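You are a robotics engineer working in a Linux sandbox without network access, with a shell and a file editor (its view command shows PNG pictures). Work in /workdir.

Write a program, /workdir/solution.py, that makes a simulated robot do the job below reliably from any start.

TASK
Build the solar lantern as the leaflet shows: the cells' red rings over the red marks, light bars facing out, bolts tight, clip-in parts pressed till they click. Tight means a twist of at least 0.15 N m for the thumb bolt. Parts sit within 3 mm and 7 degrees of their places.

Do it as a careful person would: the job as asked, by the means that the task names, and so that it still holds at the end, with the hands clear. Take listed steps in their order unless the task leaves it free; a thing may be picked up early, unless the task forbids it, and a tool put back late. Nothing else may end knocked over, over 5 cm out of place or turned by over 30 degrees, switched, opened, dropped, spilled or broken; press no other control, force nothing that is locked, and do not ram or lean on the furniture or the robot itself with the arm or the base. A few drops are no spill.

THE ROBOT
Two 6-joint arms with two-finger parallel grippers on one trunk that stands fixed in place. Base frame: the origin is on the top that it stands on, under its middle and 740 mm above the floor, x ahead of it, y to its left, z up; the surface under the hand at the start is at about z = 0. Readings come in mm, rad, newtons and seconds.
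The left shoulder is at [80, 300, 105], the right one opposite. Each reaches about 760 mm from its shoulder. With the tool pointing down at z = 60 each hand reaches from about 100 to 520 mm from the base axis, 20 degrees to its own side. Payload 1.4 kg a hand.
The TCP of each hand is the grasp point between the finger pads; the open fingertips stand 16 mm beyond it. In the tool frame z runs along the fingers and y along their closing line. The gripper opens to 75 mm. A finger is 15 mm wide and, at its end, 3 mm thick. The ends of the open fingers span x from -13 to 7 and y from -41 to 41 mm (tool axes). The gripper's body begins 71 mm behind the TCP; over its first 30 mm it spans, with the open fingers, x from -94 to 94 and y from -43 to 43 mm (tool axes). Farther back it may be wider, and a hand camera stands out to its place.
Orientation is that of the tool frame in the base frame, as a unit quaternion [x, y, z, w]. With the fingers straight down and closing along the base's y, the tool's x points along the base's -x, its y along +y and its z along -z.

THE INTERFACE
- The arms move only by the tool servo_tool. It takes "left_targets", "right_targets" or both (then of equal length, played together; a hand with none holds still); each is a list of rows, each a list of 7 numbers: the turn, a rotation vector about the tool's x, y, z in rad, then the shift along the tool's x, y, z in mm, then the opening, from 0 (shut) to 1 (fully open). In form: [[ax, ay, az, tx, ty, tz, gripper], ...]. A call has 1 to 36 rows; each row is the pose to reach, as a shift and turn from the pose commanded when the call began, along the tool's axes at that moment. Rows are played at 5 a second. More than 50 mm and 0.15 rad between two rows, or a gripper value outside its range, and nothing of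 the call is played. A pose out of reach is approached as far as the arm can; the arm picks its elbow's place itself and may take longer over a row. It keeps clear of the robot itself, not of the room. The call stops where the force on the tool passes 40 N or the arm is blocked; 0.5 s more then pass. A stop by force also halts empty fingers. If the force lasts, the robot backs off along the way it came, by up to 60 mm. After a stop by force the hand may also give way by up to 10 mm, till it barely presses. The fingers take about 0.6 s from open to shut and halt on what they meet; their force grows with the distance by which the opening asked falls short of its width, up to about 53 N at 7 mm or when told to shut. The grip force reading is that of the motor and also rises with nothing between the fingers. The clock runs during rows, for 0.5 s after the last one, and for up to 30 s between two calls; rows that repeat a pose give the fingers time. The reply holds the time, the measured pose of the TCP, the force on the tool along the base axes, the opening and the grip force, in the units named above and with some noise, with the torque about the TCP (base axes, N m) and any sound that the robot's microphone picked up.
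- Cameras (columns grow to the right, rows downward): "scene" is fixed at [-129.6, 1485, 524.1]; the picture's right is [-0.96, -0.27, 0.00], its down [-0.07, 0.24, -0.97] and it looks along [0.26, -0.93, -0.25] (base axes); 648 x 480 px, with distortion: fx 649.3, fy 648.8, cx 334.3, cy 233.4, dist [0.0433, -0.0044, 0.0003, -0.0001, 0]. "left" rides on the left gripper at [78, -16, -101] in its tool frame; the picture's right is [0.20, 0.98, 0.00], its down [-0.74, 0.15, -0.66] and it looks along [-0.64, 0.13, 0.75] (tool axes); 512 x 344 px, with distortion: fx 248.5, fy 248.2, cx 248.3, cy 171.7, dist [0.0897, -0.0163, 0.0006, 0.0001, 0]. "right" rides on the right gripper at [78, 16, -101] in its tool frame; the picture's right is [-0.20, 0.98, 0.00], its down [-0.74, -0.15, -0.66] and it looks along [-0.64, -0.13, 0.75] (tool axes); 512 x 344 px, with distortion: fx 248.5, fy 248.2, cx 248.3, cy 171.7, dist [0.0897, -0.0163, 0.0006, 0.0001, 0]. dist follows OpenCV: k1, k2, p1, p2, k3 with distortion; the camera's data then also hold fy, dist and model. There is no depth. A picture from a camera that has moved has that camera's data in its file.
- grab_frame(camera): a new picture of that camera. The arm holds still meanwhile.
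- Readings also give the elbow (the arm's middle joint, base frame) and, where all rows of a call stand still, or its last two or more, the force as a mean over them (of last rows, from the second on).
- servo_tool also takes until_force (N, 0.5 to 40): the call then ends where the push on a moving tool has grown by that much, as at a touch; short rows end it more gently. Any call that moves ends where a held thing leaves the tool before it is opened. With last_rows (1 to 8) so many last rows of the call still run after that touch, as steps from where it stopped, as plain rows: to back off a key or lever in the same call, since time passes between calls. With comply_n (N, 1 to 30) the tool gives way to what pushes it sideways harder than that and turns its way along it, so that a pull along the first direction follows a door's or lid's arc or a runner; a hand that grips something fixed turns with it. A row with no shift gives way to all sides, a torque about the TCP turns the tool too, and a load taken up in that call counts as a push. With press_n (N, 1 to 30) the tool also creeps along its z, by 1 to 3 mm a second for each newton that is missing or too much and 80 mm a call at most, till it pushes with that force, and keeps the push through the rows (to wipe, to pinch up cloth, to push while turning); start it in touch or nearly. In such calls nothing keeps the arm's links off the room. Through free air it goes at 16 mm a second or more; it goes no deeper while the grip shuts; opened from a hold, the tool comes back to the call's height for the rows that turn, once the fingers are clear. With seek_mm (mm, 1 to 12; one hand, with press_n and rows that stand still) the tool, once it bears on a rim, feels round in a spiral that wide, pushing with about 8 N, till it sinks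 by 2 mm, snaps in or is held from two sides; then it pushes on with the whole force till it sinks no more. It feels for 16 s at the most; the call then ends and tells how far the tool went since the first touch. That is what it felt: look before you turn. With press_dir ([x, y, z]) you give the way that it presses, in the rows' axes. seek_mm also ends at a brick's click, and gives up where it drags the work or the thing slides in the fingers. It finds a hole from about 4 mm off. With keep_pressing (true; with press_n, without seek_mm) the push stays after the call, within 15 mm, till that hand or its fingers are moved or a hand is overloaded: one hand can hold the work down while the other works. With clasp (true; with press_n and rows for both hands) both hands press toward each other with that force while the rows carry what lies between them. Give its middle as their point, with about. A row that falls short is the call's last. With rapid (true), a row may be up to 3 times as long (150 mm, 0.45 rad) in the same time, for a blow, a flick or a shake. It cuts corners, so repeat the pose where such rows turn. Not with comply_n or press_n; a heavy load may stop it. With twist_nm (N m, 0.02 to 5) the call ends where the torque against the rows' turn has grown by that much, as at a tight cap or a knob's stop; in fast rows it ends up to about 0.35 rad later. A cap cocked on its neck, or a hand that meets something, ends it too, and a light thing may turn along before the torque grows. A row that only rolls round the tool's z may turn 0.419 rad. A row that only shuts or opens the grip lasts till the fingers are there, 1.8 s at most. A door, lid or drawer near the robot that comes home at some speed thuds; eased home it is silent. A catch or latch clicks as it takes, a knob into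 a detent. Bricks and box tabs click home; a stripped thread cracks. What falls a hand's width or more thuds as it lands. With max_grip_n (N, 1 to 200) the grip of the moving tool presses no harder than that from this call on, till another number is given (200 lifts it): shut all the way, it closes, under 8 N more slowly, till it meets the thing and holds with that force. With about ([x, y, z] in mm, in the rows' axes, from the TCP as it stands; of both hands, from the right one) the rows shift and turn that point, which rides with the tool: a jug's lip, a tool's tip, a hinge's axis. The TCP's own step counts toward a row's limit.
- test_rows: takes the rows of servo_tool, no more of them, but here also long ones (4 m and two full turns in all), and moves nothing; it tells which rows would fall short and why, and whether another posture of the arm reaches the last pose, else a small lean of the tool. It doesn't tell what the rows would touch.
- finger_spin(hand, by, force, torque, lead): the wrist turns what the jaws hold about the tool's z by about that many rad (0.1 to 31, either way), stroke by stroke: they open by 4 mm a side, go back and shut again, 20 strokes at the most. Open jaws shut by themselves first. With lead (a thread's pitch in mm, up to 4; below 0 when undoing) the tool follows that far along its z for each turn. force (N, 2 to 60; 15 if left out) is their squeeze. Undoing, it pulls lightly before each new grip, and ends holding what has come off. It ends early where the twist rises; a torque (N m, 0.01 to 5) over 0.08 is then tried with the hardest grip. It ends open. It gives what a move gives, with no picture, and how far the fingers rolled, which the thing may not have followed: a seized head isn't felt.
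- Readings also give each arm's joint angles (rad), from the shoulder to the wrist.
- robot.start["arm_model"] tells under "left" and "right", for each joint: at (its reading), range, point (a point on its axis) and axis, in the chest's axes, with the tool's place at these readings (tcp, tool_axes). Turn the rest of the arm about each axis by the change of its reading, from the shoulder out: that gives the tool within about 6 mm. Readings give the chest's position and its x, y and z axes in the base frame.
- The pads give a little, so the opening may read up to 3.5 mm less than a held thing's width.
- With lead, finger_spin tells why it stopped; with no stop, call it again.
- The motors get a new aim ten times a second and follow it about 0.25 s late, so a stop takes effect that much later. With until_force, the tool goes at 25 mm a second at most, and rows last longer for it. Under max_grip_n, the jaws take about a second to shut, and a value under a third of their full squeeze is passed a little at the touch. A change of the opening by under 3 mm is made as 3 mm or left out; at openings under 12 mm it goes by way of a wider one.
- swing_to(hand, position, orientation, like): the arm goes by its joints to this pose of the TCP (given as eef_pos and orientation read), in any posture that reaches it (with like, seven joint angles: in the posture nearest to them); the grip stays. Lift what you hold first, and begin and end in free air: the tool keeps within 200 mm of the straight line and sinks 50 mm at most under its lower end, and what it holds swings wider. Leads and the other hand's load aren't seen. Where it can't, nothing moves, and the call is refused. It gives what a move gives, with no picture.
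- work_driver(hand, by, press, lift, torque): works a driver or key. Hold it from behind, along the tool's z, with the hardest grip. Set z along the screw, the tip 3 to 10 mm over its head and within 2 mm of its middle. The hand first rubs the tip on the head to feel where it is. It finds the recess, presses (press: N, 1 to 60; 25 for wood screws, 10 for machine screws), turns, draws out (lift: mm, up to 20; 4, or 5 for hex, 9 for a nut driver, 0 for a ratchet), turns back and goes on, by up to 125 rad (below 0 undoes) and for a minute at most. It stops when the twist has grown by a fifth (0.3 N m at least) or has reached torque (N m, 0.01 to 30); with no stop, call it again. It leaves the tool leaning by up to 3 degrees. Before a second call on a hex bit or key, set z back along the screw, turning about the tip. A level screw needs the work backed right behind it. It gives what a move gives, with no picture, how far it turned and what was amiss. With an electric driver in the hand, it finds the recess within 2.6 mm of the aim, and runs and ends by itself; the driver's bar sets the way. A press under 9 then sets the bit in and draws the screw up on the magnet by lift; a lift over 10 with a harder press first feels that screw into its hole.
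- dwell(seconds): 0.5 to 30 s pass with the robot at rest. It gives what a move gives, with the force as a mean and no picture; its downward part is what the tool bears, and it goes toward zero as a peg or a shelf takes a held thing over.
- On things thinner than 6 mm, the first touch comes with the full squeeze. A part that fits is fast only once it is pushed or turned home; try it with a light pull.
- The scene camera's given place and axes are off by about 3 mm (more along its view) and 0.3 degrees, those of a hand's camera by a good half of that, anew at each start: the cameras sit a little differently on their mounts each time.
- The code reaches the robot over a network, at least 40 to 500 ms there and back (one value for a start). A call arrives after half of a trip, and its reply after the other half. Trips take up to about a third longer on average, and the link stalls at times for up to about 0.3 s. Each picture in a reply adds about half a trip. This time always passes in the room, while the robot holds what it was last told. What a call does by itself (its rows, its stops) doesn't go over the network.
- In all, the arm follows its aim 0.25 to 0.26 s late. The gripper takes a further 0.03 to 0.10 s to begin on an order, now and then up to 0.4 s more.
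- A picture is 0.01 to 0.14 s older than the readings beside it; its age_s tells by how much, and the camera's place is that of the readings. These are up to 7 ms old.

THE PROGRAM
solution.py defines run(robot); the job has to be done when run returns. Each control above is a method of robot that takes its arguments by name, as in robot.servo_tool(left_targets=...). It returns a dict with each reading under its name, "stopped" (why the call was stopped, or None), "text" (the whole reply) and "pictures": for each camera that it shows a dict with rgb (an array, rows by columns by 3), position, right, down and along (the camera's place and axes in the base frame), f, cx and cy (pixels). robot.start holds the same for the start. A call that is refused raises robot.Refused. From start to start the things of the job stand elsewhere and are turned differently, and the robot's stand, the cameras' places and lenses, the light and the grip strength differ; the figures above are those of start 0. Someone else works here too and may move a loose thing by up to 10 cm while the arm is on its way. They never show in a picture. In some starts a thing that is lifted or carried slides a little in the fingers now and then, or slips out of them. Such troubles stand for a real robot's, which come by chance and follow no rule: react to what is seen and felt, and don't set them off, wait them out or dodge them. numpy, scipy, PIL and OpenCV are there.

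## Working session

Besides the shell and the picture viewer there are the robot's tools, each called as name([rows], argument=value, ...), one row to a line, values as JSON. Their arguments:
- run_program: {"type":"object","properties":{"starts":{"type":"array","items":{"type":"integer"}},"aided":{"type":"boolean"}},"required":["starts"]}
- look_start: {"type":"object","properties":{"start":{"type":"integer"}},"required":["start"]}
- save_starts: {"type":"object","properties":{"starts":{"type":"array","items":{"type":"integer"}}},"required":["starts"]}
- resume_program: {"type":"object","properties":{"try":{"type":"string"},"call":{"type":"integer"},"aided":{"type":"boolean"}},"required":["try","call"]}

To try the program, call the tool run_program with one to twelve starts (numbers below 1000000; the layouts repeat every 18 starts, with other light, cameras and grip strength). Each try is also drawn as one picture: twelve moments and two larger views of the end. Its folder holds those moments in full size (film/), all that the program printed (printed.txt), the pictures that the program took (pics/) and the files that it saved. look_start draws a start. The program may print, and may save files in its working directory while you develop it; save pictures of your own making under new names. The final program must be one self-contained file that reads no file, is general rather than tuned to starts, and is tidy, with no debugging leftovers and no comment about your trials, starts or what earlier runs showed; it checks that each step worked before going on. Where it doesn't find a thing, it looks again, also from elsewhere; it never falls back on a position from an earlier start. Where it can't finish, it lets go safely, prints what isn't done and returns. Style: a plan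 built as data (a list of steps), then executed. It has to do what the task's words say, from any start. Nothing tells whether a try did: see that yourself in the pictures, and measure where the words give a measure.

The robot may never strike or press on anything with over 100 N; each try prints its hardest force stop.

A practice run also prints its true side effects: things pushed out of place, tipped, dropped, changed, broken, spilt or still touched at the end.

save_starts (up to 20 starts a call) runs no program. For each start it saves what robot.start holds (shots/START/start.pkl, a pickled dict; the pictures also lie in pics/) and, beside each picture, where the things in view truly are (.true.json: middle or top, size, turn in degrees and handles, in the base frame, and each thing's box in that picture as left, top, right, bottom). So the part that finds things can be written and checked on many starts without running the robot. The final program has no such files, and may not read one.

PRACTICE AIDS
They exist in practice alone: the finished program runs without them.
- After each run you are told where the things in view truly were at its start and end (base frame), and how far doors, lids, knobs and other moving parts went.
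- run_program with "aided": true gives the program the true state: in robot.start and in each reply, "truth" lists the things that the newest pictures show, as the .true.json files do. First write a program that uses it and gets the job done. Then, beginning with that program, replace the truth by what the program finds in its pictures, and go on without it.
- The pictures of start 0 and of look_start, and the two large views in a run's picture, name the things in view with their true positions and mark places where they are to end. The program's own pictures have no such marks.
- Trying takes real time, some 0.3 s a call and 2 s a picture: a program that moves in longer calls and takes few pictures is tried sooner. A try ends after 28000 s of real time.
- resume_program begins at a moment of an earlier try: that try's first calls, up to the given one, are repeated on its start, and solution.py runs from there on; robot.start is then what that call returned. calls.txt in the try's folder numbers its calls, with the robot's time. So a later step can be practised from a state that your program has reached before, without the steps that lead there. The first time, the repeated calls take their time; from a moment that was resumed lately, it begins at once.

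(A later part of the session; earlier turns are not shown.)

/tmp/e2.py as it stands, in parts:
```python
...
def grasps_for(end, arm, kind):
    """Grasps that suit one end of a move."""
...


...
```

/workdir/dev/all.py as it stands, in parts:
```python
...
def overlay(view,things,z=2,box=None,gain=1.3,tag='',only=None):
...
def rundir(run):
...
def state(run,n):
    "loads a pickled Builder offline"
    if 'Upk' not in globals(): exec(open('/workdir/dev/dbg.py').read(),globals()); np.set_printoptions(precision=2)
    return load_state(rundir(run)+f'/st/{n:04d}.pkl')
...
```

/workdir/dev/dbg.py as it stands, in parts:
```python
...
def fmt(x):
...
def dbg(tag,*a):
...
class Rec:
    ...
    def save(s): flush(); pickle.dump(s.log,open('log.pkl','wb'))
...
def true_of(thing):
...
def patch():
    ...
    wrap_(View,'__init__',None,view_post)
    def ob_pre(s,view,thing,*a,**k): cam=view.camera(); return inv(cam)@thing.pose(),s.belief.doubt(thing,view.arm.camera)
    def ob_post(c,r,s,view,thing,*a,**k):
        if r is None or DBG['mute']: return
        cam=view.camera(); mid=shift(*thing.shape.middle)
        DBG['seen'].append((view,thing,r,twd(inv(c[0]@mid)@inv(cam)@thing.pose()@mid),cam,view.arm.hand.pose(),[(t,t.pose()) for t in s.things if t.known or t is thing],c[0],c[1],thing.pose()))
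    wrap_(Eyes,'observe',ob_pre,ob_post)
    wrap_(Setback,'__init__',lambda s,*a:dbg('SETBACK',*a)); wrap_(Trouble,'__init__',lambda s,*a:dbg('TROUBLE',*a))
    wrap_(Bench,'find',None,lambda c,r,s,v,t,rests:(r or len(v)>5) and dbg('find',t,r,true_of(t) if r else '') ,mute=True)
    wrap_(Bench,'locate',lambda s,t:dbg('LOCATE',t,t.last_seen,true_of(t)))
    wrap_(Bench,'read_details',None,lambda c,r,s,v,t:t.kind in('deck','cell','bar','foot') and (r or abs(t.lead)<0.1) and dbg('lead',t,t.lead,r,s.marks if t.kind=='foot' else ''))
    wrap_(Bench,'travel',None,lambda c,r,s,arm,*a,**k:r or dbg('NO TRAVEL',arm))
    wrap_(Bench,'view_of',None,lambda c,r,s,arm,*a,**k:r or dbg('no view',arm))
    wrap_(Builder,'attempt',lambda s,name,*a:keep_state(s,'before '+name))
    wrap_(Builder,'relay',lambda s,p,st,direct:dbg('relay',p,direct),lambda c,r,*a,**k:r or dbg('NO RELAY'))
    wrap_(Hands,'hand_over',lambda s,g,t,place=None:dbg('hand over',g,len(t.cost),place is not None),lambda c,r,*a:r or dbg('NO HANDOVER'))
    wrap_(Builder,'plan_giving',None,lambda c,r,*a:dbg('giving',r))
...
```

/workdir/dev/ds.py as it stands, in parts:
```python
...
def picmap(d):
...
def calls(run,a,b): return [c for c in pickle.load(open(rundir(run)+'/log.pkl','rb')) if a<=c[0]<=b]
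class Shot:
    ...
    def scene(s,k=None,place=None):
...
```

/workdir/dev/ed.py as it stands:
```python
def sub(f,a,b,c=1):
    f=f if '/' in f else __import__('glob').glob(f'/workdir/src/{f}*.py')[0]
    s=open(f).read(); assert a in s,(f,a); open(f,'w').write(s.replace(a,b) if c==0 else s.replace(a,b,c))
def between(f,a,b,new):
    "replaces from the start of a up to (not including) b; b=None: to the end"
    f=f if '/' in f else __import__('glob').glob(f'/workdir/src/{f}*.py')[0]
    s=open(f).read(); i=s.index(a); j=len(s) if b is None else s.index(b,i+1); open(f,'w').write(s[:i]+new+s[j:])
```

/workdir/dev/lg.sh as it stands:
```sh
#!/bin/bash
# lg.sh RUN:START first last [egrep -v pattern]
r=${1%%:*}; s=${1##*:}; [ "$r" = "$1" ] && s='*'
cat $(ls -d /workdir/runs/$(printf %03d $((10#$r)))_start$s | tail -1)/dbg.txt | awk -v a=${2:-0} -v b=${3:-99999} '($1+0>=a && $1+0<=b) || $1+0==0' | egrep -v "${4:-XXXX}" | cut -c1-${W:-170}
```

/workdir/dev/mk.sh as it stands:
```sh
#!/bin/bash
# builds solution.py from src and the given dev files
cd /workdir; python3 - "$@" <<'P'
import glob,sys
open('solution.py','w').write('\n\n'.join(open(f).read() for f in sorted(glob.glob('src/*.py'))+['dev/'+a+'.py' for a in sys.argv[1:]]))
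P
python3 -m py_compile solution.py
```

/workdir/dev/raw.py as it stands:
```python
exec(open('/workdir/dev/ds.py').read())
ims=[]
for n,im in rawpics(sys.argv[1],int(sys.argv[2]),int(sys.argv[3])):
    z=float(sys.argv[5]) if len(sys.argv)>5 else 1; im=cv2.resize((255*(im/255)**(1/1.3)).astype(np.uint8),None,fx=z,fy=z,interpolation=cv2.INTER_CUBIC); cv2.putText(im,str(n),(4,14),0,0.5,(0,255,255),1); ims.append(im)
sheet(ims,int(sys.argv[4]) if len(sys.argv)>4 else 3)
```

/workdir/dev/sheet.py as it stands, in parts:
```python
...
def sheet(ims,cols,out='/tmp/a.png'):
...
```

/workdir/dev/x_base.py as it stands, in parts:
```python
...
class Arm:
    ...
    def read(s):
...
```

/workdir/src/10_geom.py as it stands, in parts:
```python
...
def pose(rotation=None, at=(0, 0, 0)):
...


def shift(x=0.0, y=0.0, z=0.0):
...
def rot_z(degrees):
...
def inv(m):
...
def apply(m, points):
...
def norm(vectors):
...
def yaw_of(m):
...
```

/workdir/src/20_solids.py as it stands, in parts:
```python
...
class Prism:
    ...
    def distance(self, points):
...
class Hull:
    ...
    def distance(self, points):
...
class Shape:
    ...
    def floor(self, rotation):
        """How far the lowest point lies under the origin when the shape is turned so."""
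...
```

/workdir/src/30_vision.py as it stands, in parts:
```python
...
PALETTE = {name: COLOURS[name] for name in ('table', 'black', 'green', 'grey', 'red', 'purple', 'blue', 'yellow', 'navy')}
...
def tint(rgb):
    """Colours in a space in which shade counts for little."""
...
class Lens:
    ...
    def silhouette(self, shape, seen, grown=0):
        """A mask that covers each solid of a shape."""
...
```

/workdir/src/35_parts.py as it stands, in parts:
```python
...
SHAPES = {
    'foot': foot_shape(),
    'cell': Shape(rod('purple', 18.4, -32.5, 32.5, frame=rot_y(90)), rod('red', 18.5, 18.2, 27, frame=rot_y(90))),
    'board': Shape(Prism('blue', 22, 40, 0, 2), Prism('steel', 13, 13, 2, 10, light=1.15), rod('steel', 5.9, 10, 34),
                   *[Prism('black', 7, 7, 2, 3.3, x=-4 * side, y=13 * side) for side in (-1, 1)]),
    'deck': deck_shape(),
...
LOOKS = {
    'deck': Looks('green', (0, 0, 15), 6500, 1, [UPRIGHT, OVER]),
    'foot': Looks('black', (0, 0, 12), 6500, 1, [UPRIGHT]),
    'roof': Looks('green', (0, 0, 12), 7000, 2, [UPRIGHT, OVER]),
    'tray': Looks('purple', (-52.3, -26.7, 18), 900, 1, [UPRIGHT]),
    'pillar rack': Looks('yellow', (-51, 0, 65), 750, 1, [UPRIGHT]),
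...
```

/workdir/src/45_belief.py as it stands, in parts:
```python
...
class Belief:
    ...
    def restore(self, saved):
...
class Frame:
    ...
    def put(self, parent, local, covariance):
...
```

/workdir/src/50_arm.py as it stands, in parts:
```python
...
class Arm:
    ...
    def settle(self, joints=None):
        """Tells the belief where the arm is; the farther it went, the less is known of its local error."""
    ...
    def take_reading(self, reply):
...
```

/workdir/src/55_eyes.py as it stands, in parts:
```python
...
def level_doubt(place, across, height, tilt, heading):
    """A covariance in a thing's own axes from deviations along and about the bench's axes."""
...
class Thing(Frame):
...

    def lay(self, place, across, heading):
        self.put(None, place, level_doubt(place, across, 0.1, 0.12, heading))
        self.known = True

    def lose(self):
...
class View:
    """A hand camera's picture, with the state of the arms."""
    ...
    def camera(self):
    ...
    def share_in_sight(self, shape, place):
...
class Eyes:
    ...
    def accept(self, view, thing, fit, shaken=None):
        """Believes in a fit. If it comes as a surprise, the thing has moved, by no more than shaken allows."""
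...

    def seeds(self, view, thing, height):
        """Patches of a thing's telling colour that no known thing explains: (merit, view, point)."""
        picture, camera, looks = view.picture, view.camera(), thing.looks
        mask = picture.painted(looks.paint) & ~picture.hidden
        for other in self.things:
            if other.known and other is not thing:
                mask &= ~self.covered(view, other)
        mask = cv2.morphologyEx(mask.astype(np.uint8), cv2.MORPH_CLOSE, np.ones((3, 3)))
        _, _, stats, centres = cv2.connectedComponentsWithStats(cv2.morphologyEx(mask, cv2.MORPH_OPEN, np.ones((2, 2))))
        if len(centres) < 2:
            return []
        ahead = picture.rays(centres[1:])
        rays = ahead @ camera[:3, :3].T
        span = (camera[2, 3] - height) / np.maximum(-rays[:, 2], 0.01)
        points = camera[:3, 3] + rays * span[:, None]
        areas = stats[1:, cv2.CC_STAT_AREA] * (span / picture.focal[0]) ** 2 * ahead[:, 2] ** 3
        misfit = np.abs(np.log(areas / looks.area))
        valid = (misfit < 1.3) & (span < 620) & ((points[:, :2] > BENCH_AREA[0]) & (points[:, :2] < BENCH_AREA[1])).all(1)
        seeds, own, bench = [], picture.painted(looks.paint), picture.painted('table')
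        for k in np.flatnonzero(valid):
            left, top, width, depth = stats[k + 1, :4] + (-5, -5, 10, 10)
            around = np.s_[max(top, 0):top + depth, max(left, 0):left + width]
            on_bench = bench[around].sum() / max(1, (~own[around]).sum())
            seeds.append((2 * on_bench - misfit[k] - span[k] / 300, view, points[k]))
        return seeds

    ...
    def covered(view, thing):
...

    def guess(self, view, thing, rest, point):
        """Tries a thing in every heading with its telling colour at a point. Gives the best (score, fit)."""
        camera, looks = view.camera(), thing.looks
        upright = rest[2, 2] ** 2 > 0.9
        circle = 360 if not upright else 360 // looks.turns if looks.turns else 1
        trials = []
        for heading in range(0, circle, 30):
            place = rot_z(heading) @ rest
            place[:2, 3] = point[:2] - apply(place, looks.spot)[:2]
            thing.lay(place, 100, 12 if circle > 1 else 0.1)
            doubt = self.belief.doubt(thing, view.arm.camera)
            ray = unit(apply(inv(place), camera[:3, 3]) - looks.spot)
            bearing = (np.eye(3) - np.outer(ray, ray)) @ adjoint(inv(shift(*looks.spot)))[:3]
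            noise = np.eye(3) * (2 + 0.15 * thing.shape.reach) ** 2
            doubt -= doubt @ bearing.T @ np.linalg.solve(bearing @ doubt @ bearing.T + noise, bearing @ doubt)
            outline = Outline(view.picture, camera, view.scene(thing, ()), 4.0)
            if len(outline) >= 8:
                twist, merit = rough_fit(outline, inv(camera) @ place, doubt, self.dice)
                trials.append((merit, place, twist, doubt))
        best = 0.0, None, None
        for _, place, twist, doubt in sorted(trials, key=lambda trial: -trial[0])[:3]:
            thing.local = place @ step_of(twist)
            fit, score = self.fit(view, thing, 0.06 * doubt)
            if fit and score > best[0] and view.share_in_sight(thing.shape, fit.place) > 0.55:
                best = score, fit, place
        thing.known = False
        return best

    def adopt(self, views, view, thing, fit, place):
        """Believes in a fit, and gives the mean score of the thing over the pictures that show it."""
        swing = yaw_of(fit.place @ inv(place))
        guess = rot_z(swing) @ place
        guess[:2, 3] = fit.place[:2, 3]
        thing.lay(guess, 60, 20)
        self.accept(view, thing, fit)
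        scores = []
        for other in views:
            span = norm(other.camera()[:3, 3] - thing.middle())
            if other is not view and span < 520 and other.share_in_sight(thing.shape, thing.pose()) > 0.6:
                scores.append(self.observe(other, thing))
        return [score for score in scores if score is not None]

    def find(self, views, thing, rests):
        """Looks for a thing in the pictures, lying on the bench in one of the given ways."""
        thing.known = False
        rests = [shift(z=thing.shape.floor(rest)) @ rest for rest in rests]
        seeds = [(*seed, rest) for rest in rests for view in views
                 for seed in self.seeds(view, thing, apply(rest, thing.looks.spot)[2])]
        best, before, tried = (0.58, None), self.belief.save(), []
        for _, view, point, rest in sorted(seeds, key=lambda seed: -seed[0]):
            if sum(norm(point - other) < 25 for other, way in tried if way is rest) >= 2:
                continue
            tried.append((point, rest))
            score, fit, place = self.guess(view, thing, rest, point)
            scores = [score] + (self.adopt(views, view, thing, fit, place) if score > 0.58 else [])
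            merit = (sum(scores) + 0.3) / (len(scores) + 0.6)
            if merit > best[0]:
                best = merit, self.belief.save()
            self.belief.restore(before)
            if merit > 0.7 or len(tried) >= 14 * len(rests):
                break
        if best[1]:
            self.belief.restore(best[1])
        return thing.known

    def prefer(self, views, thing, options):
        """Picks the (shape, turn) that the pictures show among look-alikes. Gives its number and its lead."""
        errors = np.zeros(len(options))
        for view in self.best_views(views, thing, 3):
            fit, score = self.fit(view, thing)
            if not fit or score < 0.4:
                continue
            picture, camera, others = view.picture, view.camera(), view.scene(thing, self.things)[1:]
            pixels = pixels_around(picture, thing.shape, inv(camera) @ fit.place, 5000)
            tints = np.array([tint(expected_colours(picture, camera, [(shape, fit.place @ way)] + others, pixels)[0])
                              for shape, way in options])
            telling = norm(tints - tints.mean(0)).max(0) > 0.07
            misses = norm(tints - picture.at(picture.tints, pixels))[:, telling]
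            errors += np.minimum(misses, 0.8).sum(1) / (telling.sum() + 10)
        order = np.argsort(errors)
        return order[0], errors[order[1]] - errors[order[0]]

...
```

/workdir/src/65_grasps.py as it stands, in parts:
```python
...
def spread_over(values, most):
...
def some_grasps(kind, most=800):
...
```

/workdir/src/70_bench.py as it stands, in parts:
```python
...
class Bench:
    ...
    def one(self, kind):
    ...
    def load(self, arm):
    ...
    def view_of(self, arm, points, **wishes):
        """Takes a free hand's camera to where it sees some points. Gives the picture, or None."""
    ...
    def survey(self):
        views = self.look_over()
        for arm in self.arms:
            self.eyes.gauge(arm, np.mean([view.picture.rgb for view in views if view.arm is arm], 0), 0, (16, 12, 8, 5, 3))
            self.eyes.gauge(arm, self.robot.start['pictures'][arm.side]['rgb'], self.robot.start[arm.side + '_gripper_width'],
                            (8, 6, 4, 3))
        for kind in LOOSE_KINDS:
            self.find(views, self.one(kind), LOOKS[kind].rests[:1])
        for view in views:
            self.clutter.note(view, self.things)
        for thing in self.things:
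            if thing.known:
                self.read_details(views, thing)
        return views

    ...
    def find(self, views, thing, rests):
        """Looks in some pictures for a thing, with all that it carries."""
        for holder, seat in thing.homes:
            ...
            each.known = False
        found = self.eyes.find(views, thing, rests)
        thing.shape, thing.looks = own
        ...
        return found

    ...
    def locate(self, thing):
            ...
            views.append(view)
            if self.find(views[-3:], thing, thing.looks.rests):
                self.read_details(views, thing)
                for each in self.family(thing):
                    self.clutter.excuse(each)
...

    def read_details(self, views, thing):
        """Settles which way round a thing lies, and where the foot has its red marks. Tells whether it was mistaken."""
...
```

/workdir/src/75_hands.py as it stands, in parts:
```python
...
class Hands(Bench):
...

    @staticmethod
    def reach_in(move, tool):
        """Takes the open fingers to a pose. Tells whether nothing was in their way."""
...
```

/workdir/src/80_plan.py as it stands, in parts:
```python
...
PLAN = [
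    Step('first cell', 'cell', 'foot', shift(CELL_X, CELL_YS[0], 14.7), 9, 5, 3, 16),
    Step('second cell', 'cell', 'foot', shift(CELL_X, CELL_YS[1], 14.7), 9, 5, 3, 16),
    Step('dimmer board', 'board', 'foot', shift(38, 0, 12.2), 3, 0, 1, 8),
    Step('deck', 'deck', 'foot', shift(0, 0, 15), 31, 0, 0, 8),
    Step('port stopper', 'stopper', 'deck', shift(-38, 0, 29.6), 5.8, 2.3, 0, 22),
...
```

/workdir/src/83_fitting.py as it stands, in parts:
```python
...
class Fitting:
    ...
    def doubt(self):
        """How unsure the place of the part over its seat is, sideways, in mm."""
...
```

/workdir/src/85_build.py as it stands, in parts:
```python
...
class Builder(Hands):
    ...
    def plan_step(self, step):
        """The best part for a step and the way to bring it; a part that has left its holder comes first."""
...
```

```bash
cd /workdir; python3 - <<'P'
exec(open('dev/ed.py').read())
sub('67','''def grasps_for(end, arm, kind):
    """Grasps that suit one end of a move."""
    grasps = some_grasps(kind)
''','''def grasps_for(end, arm, kind):
    """Grasps that suit one end of a move."""
    grasps = some_grasps(kind, 5000 if isinstance(end, Pick) else 800)
''')
P
W=200 dev/lg.sh 24:15 825 880 | head -40; cat dev/ds.py | head -50; ls runs/024_start15/st | tr '\n' ' '
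```

```text
825 sweep True w 20.8 head 145.1 no truth
828 see l deck 0.85; roof 0.91; bolt 0.76
831 sweep False w 20.9 head 144.5 no truth
831 tighten True
834 STATE before solar panel t=1664 cpu=185
834 take panel left c7.3 w44 | lean 6 x0 o62 c0.7 | lean 6 x5 o56 c3.3 no truth
836 see l tray 0.70; panel 0.28
836 SETBACK the panel is not where it was
836 STATE recover t=1668 cpu=187
836 LOCATE panel [259.8 336.4 22. ] no truth
840 find panel True no truth
840 relay panel
840 NO RELAY
840 relay panel
840 NO RELAY
840 relay panel
840 NO RELAY
840 relay panel
840 NO RELAY
840 TROUBLE no hand can bring the panel to its place
841 STATE end t=1690 cpu=200
exec(open('/workdir/dev/all.py').read())
@functools.cache
def picmap(d):
    calls=[c[0] for c in pickle.load(open(d+'/log.pkl','rb')) if c[1]=='grab_frame']
    files=sorted((f for f in glob.glob(d+'/pics/*.png') if not f.split('/')[-1].startswith('000')),key=lambda f:int(f.split('/')[-1].split('_')[0]))
    return dict(zip(calls[::-1],files[::-1]))
def rawpics(run,a,b): return [(n,cv2.imread(f)[::-1,::-1].copy()) for n,f in sorted(picmap(rundir(run)).items()) if a<=n<=b]
def calls(run,a,b): return [c for c in pickle.load(open(rundir(run)+'/log.pkl','rb')) if a<=c[0]<=b]
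class Shot:
    def __init__(s,f):
        s.name=f.split('/')[-3][:3]+':'+f.split('/')[-1][:-4]; d=s.d=pickle.load(open(f,'rb')); fo,c,di=d['lens']
        rgb=np.load(f[:-3]+'npz')['rgb'] if 'pic' not in d else cv2.imread(picmap(f.rsplit('/',2)[0])[d['pic']])[...,::-1]
        s.picture=Picture(dict(rgb=rgb,f=fo[0],fy=fo[1],cx=c[0],cy=c[1],dist=di)); s.cam=d['cam']
        for shape,place in hand_shapes(d['hand'],d['width']): s.picture.hidden|=s.picture.silhouette(shape,inv(s.cam)@place,2)
        s.k=next((i for i,t in enumerate(d['things']) if np.allclose(t[1],d['last']) and t[2]),None); s.kind=d['things'][s.k][0] if s.k is not None else None
    def scene(s,k=None,place=None):
        k=s.k if k is None else k; T=s.d['things']; sh=lambda kind:foot_shape([(14.4,-11.1),(14.4,11.1)]) if kind=='foot' else SHAPES[kind]
        return [(sh(T[k][0]),T[k][1] if place is None else place)]+[(sh(t[0]),t[1]) for i,t in enumerate(T) if i!=k]+hand_shapes(s.d['hand'],s.d['width'])+hand_shapes(*s.d['other'])
    def side(s,size=200,k=None,place=None,tag=''):
        sc=s.scene(k,place); pic=s.picture; P=pic.project(apply(inv(s.cam)@sc[0][1],sc[0][0].skin)); c=(P.min(0)+P.max(0))/2; h=(P.max(0)-P.min(0)).max()/2+8
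        g=np.linspace(h,-h,size); px=np.stack(np.meshgrid(g,g),-1)+c
        real=lookup(pic.rgb,px,cv2.INTER_CUBIC); col=trace(sc,s.cam[:3,3],pic.rays(px)@s.cam[:3,:3].T)[1].reshape(size,size,3)
        im=np.clip(np.vstack([real,col])[...,::-1],0,255).astype(np.uint8).copy(); cv2.putText(im,s.name[4:]+tag,(2,12),0,0.45,(0,255,255),1); return im
def shots(run,a=0,b=9999,kinds=None,tags=None):
    out=[]
    for f in sorted(glob.glob(rundir(run)+'/ov/*.pkl')):
        n=f.split('/')[-1][:-4]
        if a<=int(n[:4])<=b and (not tags or n.split('_')[2] in tags):
            d=pickle.load(open(f,'rb'))
            if kinds and not any(t[0] in kinds and t[2] and np.allclose(t[1],d['last']) for t in d['things']): continue
            s=Shot(f)
            if s.kind and s.picture.shows(s.picture.project(apply(inv(s.cam)@d['last'],SHAPES[s.kind].middle))): out.append(s)
    return out
if sys.argv[0].endswith('ds.py') and len(sys.argv)>3:
    S=shots(sys.argv[1],int(sys.argv[2]),int(sys.argv[3]),sys.argv[4].split(',') if len(sys.argv)>4 else None)
    sheet([s.side(int(sys.argv[6]) if len(sys.argv)>6 else 230) for s in S],int(sys.argv[5]) if len(sys.argv)>5 else 7)
def refit(s,doubt,k=None,place=None,dice=np.random.default_rng(0)):
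    sc=s.scene(k,place); t=Stub(); t.shape=sc[0][0]; t.pose=lambda:sc[0][1]
    o=Outline(s.picture,s.cam,sc,3.0)
    if len(o)<10: return None,0,0
    tw,m=rough_fit(o,inv(s.cam)@sc[0][1],doubt+Eyes.slack(t,s.cam,1.5),dice)
    f=fine_fit(s.picture,s.cam,sc,sc[0][1]@step_of(tw),9*doubt+Eyes.slack(t,s.cam,8))
    if f is None: return None,0,0
    sc[0]=sc[0][0],f.place
    return f,likeness(s.picture,s.cam,sc,(1,.7,.45)),m
def edges(s,place=None,k=None,size=400,pad=12,box=None):
    sc=s.scene(k,place); o=Outline(s.picture,s.cam,sc,3.0); P=o.pixels if box is None else s.picture.project(apply(inv(s.cam)@sc[0][1],box))
    c=(P.min(0)+P.max(0))/2; h=(P.max(0)-P.min(0)).max()/2+pad; z=size/(2*h); M=np.array([[-z,0,size/2+z*c[0]],[0,-z,size/2+z*c[1]]])
    im=cv2.warpAffine((255*(s.picture.rgb[...,::-1]/255)**(1/1.4)).astype(np.uint8),M,(size,size),flags=cv2.INTER_CUBIC)
    for p in o.pixels@M[:,:2].T+M[:,2]: cv2.circle(im,tuple(int(v) for v in np.rint(p*16)),12,(255,0,255),-1,cv2.LINE_AA,4)
0034.pkl 0051.pkl 0061.pkl 0099.pkl 0140.pkl 0238.pkl 0244.pkl 0274.pkl 0309.pkl 0345.pkl 0382.pkl 0411.pkl 0447.pkl 0473.pkl 0502.pkl 0528.pkl 0560.pkl 0590.pkl 0616.pkl 0643.pkl 0678.pkl 0754.pkl 0799.pkl 0817.pkl 0834.pkl 0836.pkl 0841.pkl 
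```

```bash
cd /workdir; sed -n '/def painted/,/def silhouette/p' src/30_vision.py | head -40; sed -n '/^PAINTS/,/^}/p' src/*.py; sed -n '/^def likeness/,/^def /p' src/30_vision.py | head -40; python3 dev/raw.py 24:15 835 841 3 1; ls runs/024_start15/pics | tail -4; cat runs/024_start15/pics/$(ls runs/024_start15/pics | tail -2 | head -1) | head -c 400
```

```text
    def painted(self, name):
        return self.paints == list(PALETTE).index(name)

    def soft(self, blur):
        if blur not in self.blurs:
            self.blurs[blur] = cv2.GaussianBlur(self.rgb, (0, 0), blur)
        return self.blurs[blur]

    def slope(self, blur):
        """Colour gradients along x and y, scaled so that any clear edge has a length near 1."""
        if blur not in self.slopes:
            soft = self.soft(blur)
            both = np.dstack([cv2.Sobel(soft, -1, 1, 0, scale=1 / 8), cv2.Sobel(soft, -1, 0, 1, scale=1 / 8)])
            power = (both ** 2).sum(2)
            level = np.sqrt(cv2.GaussianBlur(power, (0, 0), 1.5 * blur) + power)
            self.slopes[blur] = both * (~self.hidden / (0.7 * level + 6.0 / blur))[..., None]
        return self.slopes[blur]


def lookup(image, pixels, way=cv2.INTER_LINEAR):
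    return cv2.remap(image, pixels.astype(np.float32), None, way, borderMode=cv2.BORDER_REPLICATE)


class Outline:
    """The edges of the first thing of a scene as a camera should see them, with the colours on their two sides.

    A thing that stands off the bench can have anything behind it, so those colours are taken from the picture."""

    def __init__(self, picture, camera, scene, spacing=2.5):
        shape, place = scene[0]
        self.picture, self.camera, self.scene = picture, camera, scene
        seen = inv(camera) @ place
        eye = inv(seen)[:3, 3]
        pitch = spacing * norm(eye - shape.middle) / picture.focal[0]
        marks = [piece.edge_marks(eye, pitch) for piece in shape.pieces]
        self.points = np.vstack([piece.points_at(m) for piece, m in zip(shape.pieces, marks)])
        tangents = np.vstack([m[:, 5:8] @ piece.frame[:3, :3].T for piece, m in zip(shape.pieces, marks)])
        self.edge = np.concatenate([100 * k + m[:, 8] for k, m in enumerate(marks)]).astype(int)
        ahead = apply(seen, self.points)
        self.range = norm(ahead)
def likeness(picture, camera, scene, shades=(1,)):
    """The share of the pixels on and round the first thing of a scene that have its colours, in the best of some shades."""
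    shape, place = scene[0]
    pixels = pixels_around(picture, shape, inv(camera) @ place)
    if len(pixels) < 10:
        return 0.0
    colours, owners = expected_colours(picture, camera, scene, pixels)
    good = np.exp(-(norm(tint(np.multiply.outer(shades, colours)) - picture.at(picture.tints, pixels)) / 0.28) ** 2)
    inside, beside = (good[:, owners == owner].mean(1).max() if owner in owners else 1.0 * (owner < 0) for owner in (0, -1))
    return inside * (0.5 + 0.5 * beside) if len(shades) == 1 else inside
896_left.json
896_left.png
898_left.json
898_left.png
{"position": [359.6, 442.4, 286.2], "right": [-0.6699, -0.7424, 0.001], "down": [-0.7305, 0.6594, 0.1771], "along": [-0.1321, 0.1179, -0.9842], "f": 248.5, "cx": 248.3, "cy": 171.7, "fy": 248.2, "dist": [0.0897, -0.0163, 0.0006, 0.0001, 0], "model": "radial", "age_s": 0.049}
```

View /tmp/a.png

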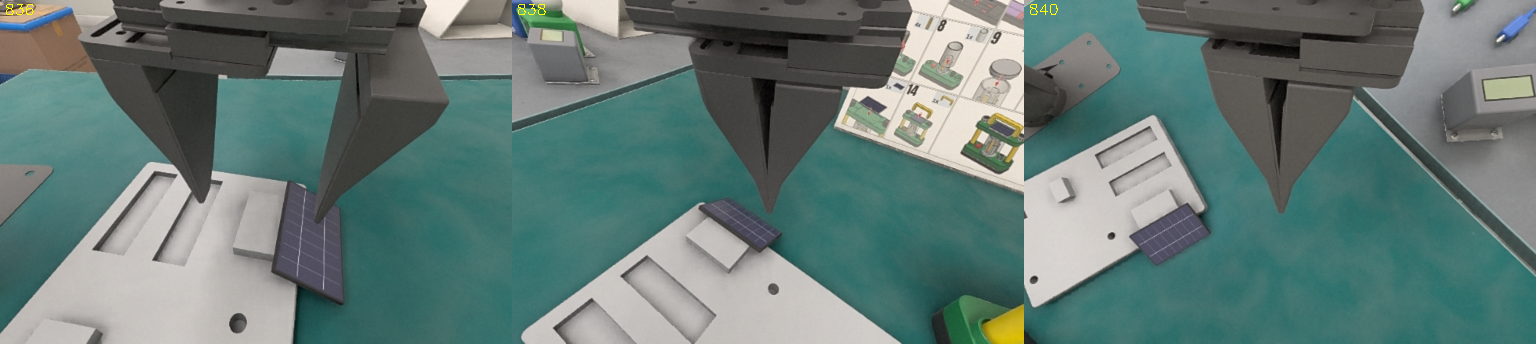

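```bash
cd /workdir; sed -n '1,/def painted/p' src/30_vision.py | sed -n '1,28p;/^class Picture/,$p'; grep -n "COLOURS\b" src/*.py | head -3; sed -n '/^class Prism/,/def corners/p' src/20_solids.py | head -16
```

```text
# ---------------------------------------------------------------- pictures and edges

TAP = 0.5
TAPS = np.arange(-4, 4.01, TAP)
BLUR = 0.8
PALETTE = {name: COLOURS[name] for name in ('table', 'black', 'green', 'grey', 'red', 'purple', 'blue', 'yellow', 'navy')}
PALETTE['glass'] = (88, 112, 108)


def tint(rgb):
    """Colours in a space in which shade counts for little."""
    logs = np.log(rgb + 32.0)
    return np.stack([logs[..., 0] - logs[..., 1], logs[..., 2] - logs[..., 1], 0.33 * logs[..., 1]], -1)


class Lens:
    def __init__(self, data):
        self.size = np.array(np.shape(data['rgb'])[1::-1])
        self.focal = np.array([data['f'], data.get('fy', data['f'])])
        self.centre = np.array([data['cx'], data['cy']])
        self.dist = np.array(data.get('dist', np.zeros(5)), float)

    def project(self, points):
        """Pixels of points that are given in the camera's frame."""
        x, y = np.moveaxis(points[..., :2] / np.maximum(points[..., 2:], 1.0), -1, 0)
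        k1, k2, p1, p2, _ = self.dist
        square = np.minimum(x * x + y * y, 2.5)
        gain = 1 + square * (k1 + k2 * square)
class Picture(Lens):
    def __init__(self, data):
        super().__init__(data)
        self.rgb = np.asarray(data['rgb'], np.float32)
        self.slopes, self.blurs = {}, {}
        self.hidden = np.zeros(self.rgb.shape[:2], bool)

    def tints(self):
        return tint(cv2.GaussianBlur(self.rgb, (0, 0), 0.7))

    def paints(self):
        """For each pixel, the number of the nearest colour of the palette."""
        return np.argmin([norm(self.tints - tint(np.array(colour))) for colour in PALETTE.values()], 0)

    def painted(self, name):
src/20_solids.py:3:COLOURS = {
src/20_solids.py:28:        self.colour = np.array(COLOURS[paint]) * light
src/20_solids.py:142:        self.colour = np.array(COLOURS[paint], float)
class Prism:
    """A box with rounded upright edges; with the full radius it is a cylinder. Holes are prisms too."""

    def __init__(self, paint, length, width, z0, z1, radius=0.0, x=0.0, y=0.0, frame=None, holes=(), light=1.0):
        self.half = np.array([length / 2, width / 2, (z1 - z0) / 2])
        self.radius = radius
        self.frame = (np.eye(4) if frame is None else frame) @ shift(x, y, (z0 + z1) / 2)
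        self.back = inv(self.frame)
        self.holes = list(holes)
        self.rims = np.array([-1, 1]) * self.half[2]
        for hole in self.holes:
            own = hole.back @ self.frame
            if own[2, 2] > 0.99:
                hole.rims = np.clip(hole.rims, *(own[2, 3] + self.rims))
        self.colour = np.array(COLOURS[paint]) * light
        self.side_light = np.array(SHINY.get(paint, (0.56, 0.58, 0.58)))
```

```bash
cd /workdir; cat > /tmp/e4.py <<'P'
exec(open('dev/ed.py').read())
sub('55','''    def lay(self, place, across, heading):
        self.put(None, place, level_doubt(place, across, 0.1, 0.12, heading))
''','''    def has_paint(self, paint):
        nearest = np.argmin([[norm(tint(solid.colour) - tint(np.array(colour))) for colour in PALETTE.values()]
                             for solid in self.shape.solids], 1)
        return list(PALETTE).index(paint) in nearest

    def lay(self, place, across, heading, propped=False):
        """Puts the thing flat on the bench, or else propped up by something."""
        self.put(None, place, level_doubt(place, across, *((11, 17) if propped else (0.1, 0.12)), heading))
''')
sub('55','''    def seeds(self, view, thing, height):''','''    def seeds(self, view, thing, height, propped):''')
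sub('55','''            if other.known and other is not thing:
                mask &= ~self.covered(view, other)
''','''            if other.known and (other.has_paint(looks.paint) or not (propped or other.kind == 'handle')):
                mask &= ~picture.silhouette(other.shape, inv(camera) @ other.pose(), 2)
''')
between('55',"    @staticmethod\n    def covered","    def guess","")
sub('55',"def guess(self, view, thing, rest, point):","def guess(self, view, thing, rest, point, propped):")
sub('55',"thing.lay(place, 100, 12 if circle > 1 else 0.1)","thing.lay(place, 100, 12 if circle > 1 else 0.1, propped)")
sub('55',"view.scene(thing, ()), 4.0)","view.scene(thing, self.things if propped else ()), 4.0)")
between('55',"    def adopt(","        self.accept(view, thing, fit)\n",'''    def adopt(self, views, view, thing, fit, place, propped):
        """Believes in a fit, and gives the thing's scores in the other pictures that show it."""
        guess = rot_z(yaw_of(fit.place @ inv(place))) @ place
        guess[:2, 3] = fit.place[:2, 3]
        thing.lay(fit.place if propped else guess, 60, 20, propped)
''')
between('55',"    def find(self","    def prefer",'''    def find(self, views, thing, rests, anyhow):
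        """Looks in the pictures for a thing that lies on the bench in one of some ways, or anyhow near those."""
        thing.known = False
        best, before = (0.58, None), self.belief.save()
        for propped in (False, True) if anyhow else (False,):
            lays = [shift(z=thing.shape.floor(rest) + 10 * propped) @ rest for rest in rests]
            seeds = [(*seed, lay) for lay in lays for view in views
                     for seed in self.seeds(view, thing, apply(lay, thing.looks.spot)[2], propped)]
            tried = []
            for _, view, point, lay in sorted(seeds, key=lambda seed: -seed[0]):
                if best[0] > 0.7 + 0.04 * anyhow or len(tried) >= (4 if propped else 14) * len(rests):
                    break
                if sum(norm(point - other) < 25 for other, way in tried if way is lay) >= 2:
                    continue
                tried.append((point, lay))
                score, fit, place = self.guess(view, thing, lay, point, propped)
                scores = [score] + (self.adopt(views, view, thing, fit, place, propped) if score > 0.58 else [])
                merit = (sum(scores) + 0.3) / (len(scores) + 0.6) - 0.04 * propped
                if merit > best[0]:
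                    best = merit, self.belief.save()
                self.belief.restore(before)
        if best[1]:
            self.belief.restore(best[1])
        return thing.known

''')
sub('70',"self.find(views, self.one(kind), LOOKS[kind].rests[:1])","self.find(views, self.one(kind), anyhow=False)")
sub('70','''    def find(self, views, thing, rests):
        """Looks in some pictures for a thing, with all that it carries."""''','''    def find(self, views, thing, anyhow):
        """Looks in some pictures for a thing with all that it carries, lying as usual or anyhow."""''')
sub('70',"found = self.eyes.find(views, thing, rests)","found = self.eyes.find(views, thing, thing.looks.rests[:None if anyhow else 1], anyhow and len(family) == 1)")
sub('70','''            if self.find(views[-3:], thing, thing.looks.rests):
                self.read_details(views, thing)
''','''            if not self.find(views[-3:], thing, anyhow=True):
                continue
            points = apply(thing.pose(), spread_over(thing.shape.skin, 30))
            views += filter(None, [self.view_of(view.arm, points, span=210, pitch=48, unlike=[view.camera()[:3, 3]])])
            if self.find(views[-3:], thing, anyhow=True):
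                self.read_details(views, thing)
''')
sub('dev/dbg.py',"lambda c,r,s,v,t,rests:(r or len(v)>5) and dbg('find',t,r,true_of(t) if r else '')","lambda c,r,s,v,t,anyhow:(r or len(v)>5) and dbg('find',t,r,true_of(t) if r else '',t.pose()[2,:3] if r and anyhow else '')")
P
python3 /tmp/e4.py; cat >> dev/ds.py <<'P'
def views_at(run,n,a,z):
    "the Builder of state n and the views of calls a..z"
    b=state(run,n); pm=picmap(rundir(run)); V=[]
    for c,name,kw,r in calls(run,n+1,z):
        if name=='grab_frame':
            for x in b.arms: x.settle()
            if c>=a:
                d=json.load(open(pm[c][:-3]+'json')); d['rgb']=cv2.imread(pm[c])[...,::-1].copy(); V.append(View(b.arms[kw['camera']=='right'],d))
        elif 'text' in r:
            for x in b.arms:
                if x.side+'_joint angles' in r: x.take_reading(r)
    return b,V
P
cat > /tmp/t8.py <<'P'
exec(open('/workdir/dev/ds.py').read())
b,V=views_at('24:15',836,837,840); p=b.one('panel'); b.one('tray').shape=SHAPES['tray']
ims=[]
for vs in (V[:1],V[1:],V):
    t=time.time(); r=b.find(vs,p,True); print(r,p.pose()[:3,3],p.pose()[2,:3],np.sqrt(np.diag(b.belief.doubt(p,b.one('tray'))))*(1,1,1,57,57,57),time.time()-t)
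    if r: ims+=[overlay(v,b.things,300,only=[p]) for v in V]
    if vs is not V: b.lose(p)
sheet(ims,6)
step=PLAN[-2]; print(fmt(b.plan_step(step)[1]))
P
python3 /tmp/t8.py
```

```text
False [259.83 336.44  20.11] [-0. -0.  1.] [1.34 1.3  0.19 0.12 0.11 0.38] 0.33111023902893066
True [288.45 329.12   0.  ] [-0.  0.  1.] [1.21 1.15 0.24 0.17 0.16 0.57] 0.7612497806549072
True [289.31 330.56   0.01] [ 0. -0.  1.] [0.88 0.9  0.24 0.17 0.16 0.5 ] 0.9049596786499023
None
```

View /tmp/a.png

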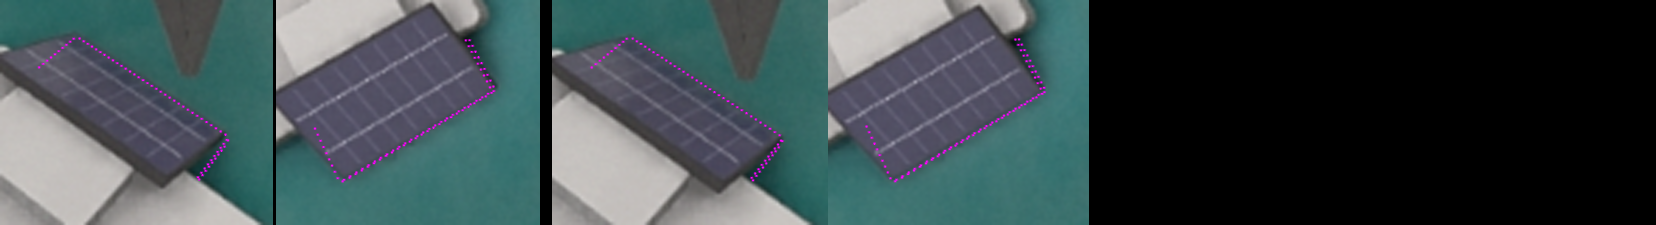

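```bash
cd /workdir; python3 - <<'P'
exec(open('dev/ed.py').read())
sub('55',"view.scene(thing, self.things if propped else ()), 4.0)","view.scene(thing, ()), 4.0)")
sub('55',"            if fit and score > best[0] and view.share_in_sight(thing.shape, fit.place) > 0.55:\n","            if fit and score > best[0] and view.share_in_sight(thing.shape, fit.place) > 0.55 and self.has_room(thing, fit.place):\n")
sub('55',"    def adopt(",'''    def has_room(self, thing, place):
        """Whether a thing can be at a place without being sunk in the bench or in another thing."""
        skin = apply(place, thing.shape.skin)
        depths = [other.shape.distance(apply(inv(other.pose()), skin)) for other in self.things
                  if other.known and other is not thing]
        return np.mean(np.min([skin[:, 2] + 4] + depths, 0) < -1) < 0.12

    def adopt(''')
P
cat > /tmp/t9.py <<'P'
exec(open('/workdir/dev/ds.py').read())
b,V=views_at('24:15',836,837,840); p=b.one('panel'); b.one('tray').shape=SHAPES['tray']
g=Eyes.guess
def guess(s,view,thing,rest,point,propped):
    r=g(s,view,thing,rest,point,propped); print(' guess',V.index(view),point,propped,round(r[0],2),r[1] and (r[1].place[:3,3],r[1].place[2,:3])); return r
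Eyes.guess=guess
ims=[]
for vs in (V[:1],V[1:],V):
    t=time.time(); r=b.find(vs,p,True); print(r,p.pose()[:3,3],p.pose()[2,:3],np.sqrt(np.diag(b.belief.doubt(p,b.one('tray'))))*(1,1,1,57,57,57),time.time()-t)
    if r: ims+=[overlay(v,b.things,260,only=[p]) for v in V]
    if vs is not V: b.lose(p)
if ims: sheet(ims,6)
step=PLAN[-2]; print(fmt(b.plan_step(step)[1]) if p.known else '')
P
python3 /tmp/t9.py; sed -n '/    def distance(self, points):/,/^$/p' src/20_solids.py
```

```text
False [259.83 336.44  20.11] [-0. -0.  1.] [1.34 1.3  0.19 0.12 0.11 0.38] 0.2161715030670166
 guess 1 [296.58 324.8    3.  ] False 0.0 None
 guess 1 [288.82 328.45  13.  ] True 0.69 (array([289.76, 331.69,   9.44]), array([0.11, 0.43, 0.9 ]))
False [259.83 336.44  20.11] [-0. -0.  1.] [1.34 1.3  0.19 0.12 0.11 0.38] 0.7743844985961914
 guess 1 [296.58 324.8    3.  ] False 0.0 None
 guess 1 [288.82 328.45  13.  ] True 0.77 (array([290.4 , 331.15,  12.32]), array([0.  , 0.46, 0.89]))
True [290.39 330.85  11.8 ] [0.   0.47 0.88] [0.86 0.91 0.86 0.46 0.44 0.41] 1.3046908378601074
left c9.9 w66 | lean 22 x0 o75 c2.1 | lean 6 x5 o75 c3.5
    def distance(self, points):
        over = np.abs(apply(self.back, points)) - self.half + (self.radius, self.radius, 0)
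        flat = norm(np.maximum(over[:, :2], 0)) + np.minimum(over[:, :2].max(1), 0) - self.radius
        both = np.c_[flat, over[:, 2]]
        return norm(np.maximum(both, 0)) + np.minimum(both.max(1), 0)

    def distance(self, points):
        return (points @ self.planes[:, :3].T + self.planes[:, 3]).max(1)

    def distance(self, points):
        return np.min([np.max([solid.distance(points), *[-hole.distance(points) for hole in solid.holes]], 0)
                       for solid in self.solids], 0)
```

```bash
cd /workdir; cat dev/t_find.py; (python3 dev/t_find.py 0 1 2 3 4 5 6 7 8 > /tmp/f1.txt 2>&1 & python3 dev/t_find.py 9 10 11 12 13 14 15 16 17 > /tmp/f2.txt 2>&1; wait); cat /tmp/f1.txt /tmp/f2.txt | cut -c1-230 | head -60
```

```text
exec(open('/workdir/dev/all.py').read())
for s in [int(a) for a in sys.argv[1:]]:
    log=survey_log(s); R=Stub(); R.start=log[0][2]; b=Bench(R); views=[]; A={a.side:a for a in b.arms}; t0=time.time()
    for n,k,r in log[1:]:
        if n=='grab_frame': [a.settle() for a in b.arms]; views.append(View(A[k['camera']],r['pictures'][k['camera']]))
        else: [a.take_reading(r) for a in A.values()]
    b.look_over=lambda:views; b.survey(); T=truths(log); out=[]
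    for t in b.things[:12]:
        x=[x for x in T if x['name'].endswith(t.kind)]
        e=f"{norm(t.middle()[:2]-x[0]['centre'][:2]):.0f}" if x and t.known else '?' if t.known else 'MISSING'
        if x and t.known and t.looks.turns and t.kind not in('stopper','handle'):
            c=360/t.looks.turns; e+=f"/{(yaw_of(t.pose())-x[0]['yaw']+c/2)%c-c/2:.0f}"
        out.append(f"{t.kind[:4]} {e}")
    print(s,f'{time.time()-t0:.0f}s',' '.join(out),'|',' '.join(f'{t.kind[0]}{t.lead:.2f}' for t in b.things if t.kind in('deck','cell','bar')),[m[0]>0 for m in b.marks],flush=True)
0 65s deck MISSING foot MISSING roof MISSING tray ? pill ? bar  ? hand ? disc 2 glob 3 core 7/0 stop 4 knob 3 | d0.00 c0.72 c0.85 b1.04 b1.12 b1.18 b0.95 []
1 39s deck 6/0 foot 4/-0 roof 5/0 tray ? pill ? bar  ? hand ? disc 4 glob 5 core 4/-0 stop 5 knob 4 | d0.08 c0.68 c1.08 b1.11 b1.27 b1.19 b1.12 [True, True]
2 60s deck 9/-1 foot 12/-1 roof 12/-1 tray ? pill ? bar  ? hand ? disc 16 glob 14 core 16/-1 stop 9 knob 12 | d0.03 c0.27 c0.61 b1.15 b1.15 b1.05 b1.06 [True, True]
3 39s deck 3/-0 foot 5/-0 roof 3/-1 tray ? pill ? bar  ? hand ? disc 4 glob 6 core 5/-0 stop ? knob 4 | d0.08 c1.21 c1.12 b1.07 b0.63 b0.95 b0.64 [True, True]
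4 32s deck 3/0 foot 2/1 roof 2/-0 tray ? pill ? bar  ? hand ? disc 3 glob 4 core 4/-0 stop 2 knob 4 | d0.01 c1.12 c0.75 b1.14 b0.98 b1.11 b1.07 [True, True]
5 48s deck 10/0 foot 10/0 roof 11/-1 tray ? pill ? bar  ? hand ? disc 10 glob 12 core 9/-0 stop ? knob 8 | d0.25 c0.81 c0.79 b1.11 b1.01 b1.00 b1.13 [True, True]
6 52s deck 6/-0 foot 7/-1 roof 6/-1 tray ? pill ? bar  ? hand ? disc 8 glob 6 core 9/-0 stop ? knob 7 | d0.02 c1.18 c1.14 b1.09 b0.93 b0.80 b0.95 [True, True]
7 47s deck 3/1 foot 5/0 roof 4/-0 tray ? pill ? bar  ? hand ? disc 4 glob 4 core 6/1 stop 5 knob 5 | d0.02 c0.68 c1.06 b0.56 b0.58 b1.06 b0.55 [True, True]
8 56s deck MISSING foot 4/-0 roof 6/-0 tray ? pill ? bar  ? hand ? disc 4 glob 5 core 4/-0 stop 6 knob 2 | d0.00 c0.96 c1.20 b1.08 b1.09 b1.09 b1.02 [True, True]
9 62s deck MISSING foot 8/-1 roof 10/-0 tray ? pill ? bar  ? hand MISSING disc 10 glob 8 core 9/-1 stop ? knob 10 | d0.00 c0.97 c1.05 b0.62 b0.73 b0.37 b0.42 [True, True]
10 67s deck MISSING foot 2/0 roof 3/-0 tray ? pill ? bar  ? hand ? disc 4 glob 1 core 4/-1 stop 2 knob 4 | d0.00 c0.94 c0.93 b1.21 b1.17 b1.09 b1.11 [True, True]
11 44s deck 15/1 foot 12/0 roof 15/0 tray ? pill ? bar  ? hand ? disc 11 glob 12 core 12/-0 stop 12 knob 13 | d0.08 c0.69 c0.64 b1.14 b1.12 b0.99 b1.08 [True, True]
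12 40s deck MISSING foot 12/-1 roof 14/-0 tray ? pill ? bar  ? hand ? disc 13 glob 13 core 11/-0 stop ? knob 13 | d0.00 c0.29 c0.29 b0.73 b1.16 b0.66 b0.71 [True, True]
13 62s deck 10/1 foot 10/1 roof 11/1 tray ? pill ? bar  ? hand MISSING disc 9 glob 9 core 9/1 stop 10 knob 13 | d0.09 c0.55 c0.94 b0.88 b0.36 b0.81 b0.55 [True, True]
14 29s deck 6/0 foot 6/1 roof 7/0 tray ? pill ? bar  ? hand ? disc 5 glob 5 core 6/0 stop 6 knob 7 | d0.05 c1.12 c0.70 b1.12 b0.90 b0.91 b0.89 [True, True]
15 64s deck 7/1 foot 3/1 roof 7/1 tray ? pill MISSING bar  ? hand ? disc 5 glob 2 core 4/0 stop 10 knob 5 | d0.14 c0.26 c0.67 b1.07 b1.09 b1.03 b1.15 [True, True]
16 36s deck 6/-1 foot 9/-1 roof 7/-0 tray ? pill ? bar  ? hand ? disc 14 glob 9 core 10/-0 stop ? knob 10 | d0.01 c0.64 c0.27 b1.15 b1.21 b0.99 b1.01 [True, True]
17 68s deck MISSING foot 8/-2 roof 17/-2 tray ? pill ? bar  ? hand ? disc 8 glob 12 core 15/-2 stop 6 knob 11 | d0.00 c1.15 c1.09 b0.59 b0.92 b0.56 b0.43 [True, True]
```

```bash
cd /workdir; python3 - <<'P'
exec(open('dev/ed.py').read())
sub('55'," and self.has_room(thing, fit.place):",":")
sub('55','''    def has_room(self, thing, place):
        """Whether a thing can be at a place without being sunk in the bench or in another thing."""
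        skin = apply(place, thing.shape.skin)
''','''    def has_room(self, thing):
        """Whether a thing can be where it is believed to be, not sunk in the bench or in another thing."""
        skin = apply(thing.pose(), thing.shape.skin)
''')
sub('55',"                if merit > best[0]:\n","                if merit > best[0] and self.has_room(thing):\n")
P
python3 /tmp/t9.py | grep -v guess; (python3 dev/t_find.py 0 1 2 3 4 5 6 7 8 > /tmp/f1.txt 2>&1 & python3 dev/t_find.py 9 10 11 12 13 14 15 16 17 > /tmp/f2.txt 2>&1; wait); cat /tmp/f1.txt /tmp/f2.txt | sed 's/|.*//' | awk '{printf "%s %s ", $1,$2; for(i=3;i<=NF;i++) if($i=="MISSING") printf "%s ",$(i-1); printf "; "}'
```

```text
False [259.83 336.44  20.11] [-0. -0.  1.] [1.34 1.3  0.19 0.12 0.11 0.38] 0.2541356086730957
False [259.83 336.44  20.11] [-0. -0.  1.] [1.34 1.3  0.19 0.12 0.11 0.38] 0.8197364807128906
True [290.4  330.86  11.82] [0.   0.47 0.88] [0.86 0.91 0.86 0.46 0.44 0.41] 0.9723324775695801
left c9.9 w66 | lean 22 x0 o75 c2.0 | lean 6 x5 o75 c3.5
0 31s ; 1 37s ; 2 55s ; 3 36s ; 4 29s ; 5 44s ; 6 52s ; 7 44s ; 8 42s ; 9 48s hand ; 10 64s ; 11 43s ; 12 43s ; 13 52s hand ; 14 28s ; 15 40s ; 16 36s ; 17 47s ; 
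```

```bash
cd /workdir; dev/mk.sh dbg x_run && cp -r src bak/src_026; python3 -m pyflakes solution.py 2>/dev/null | head
```

```text
(no output)
```

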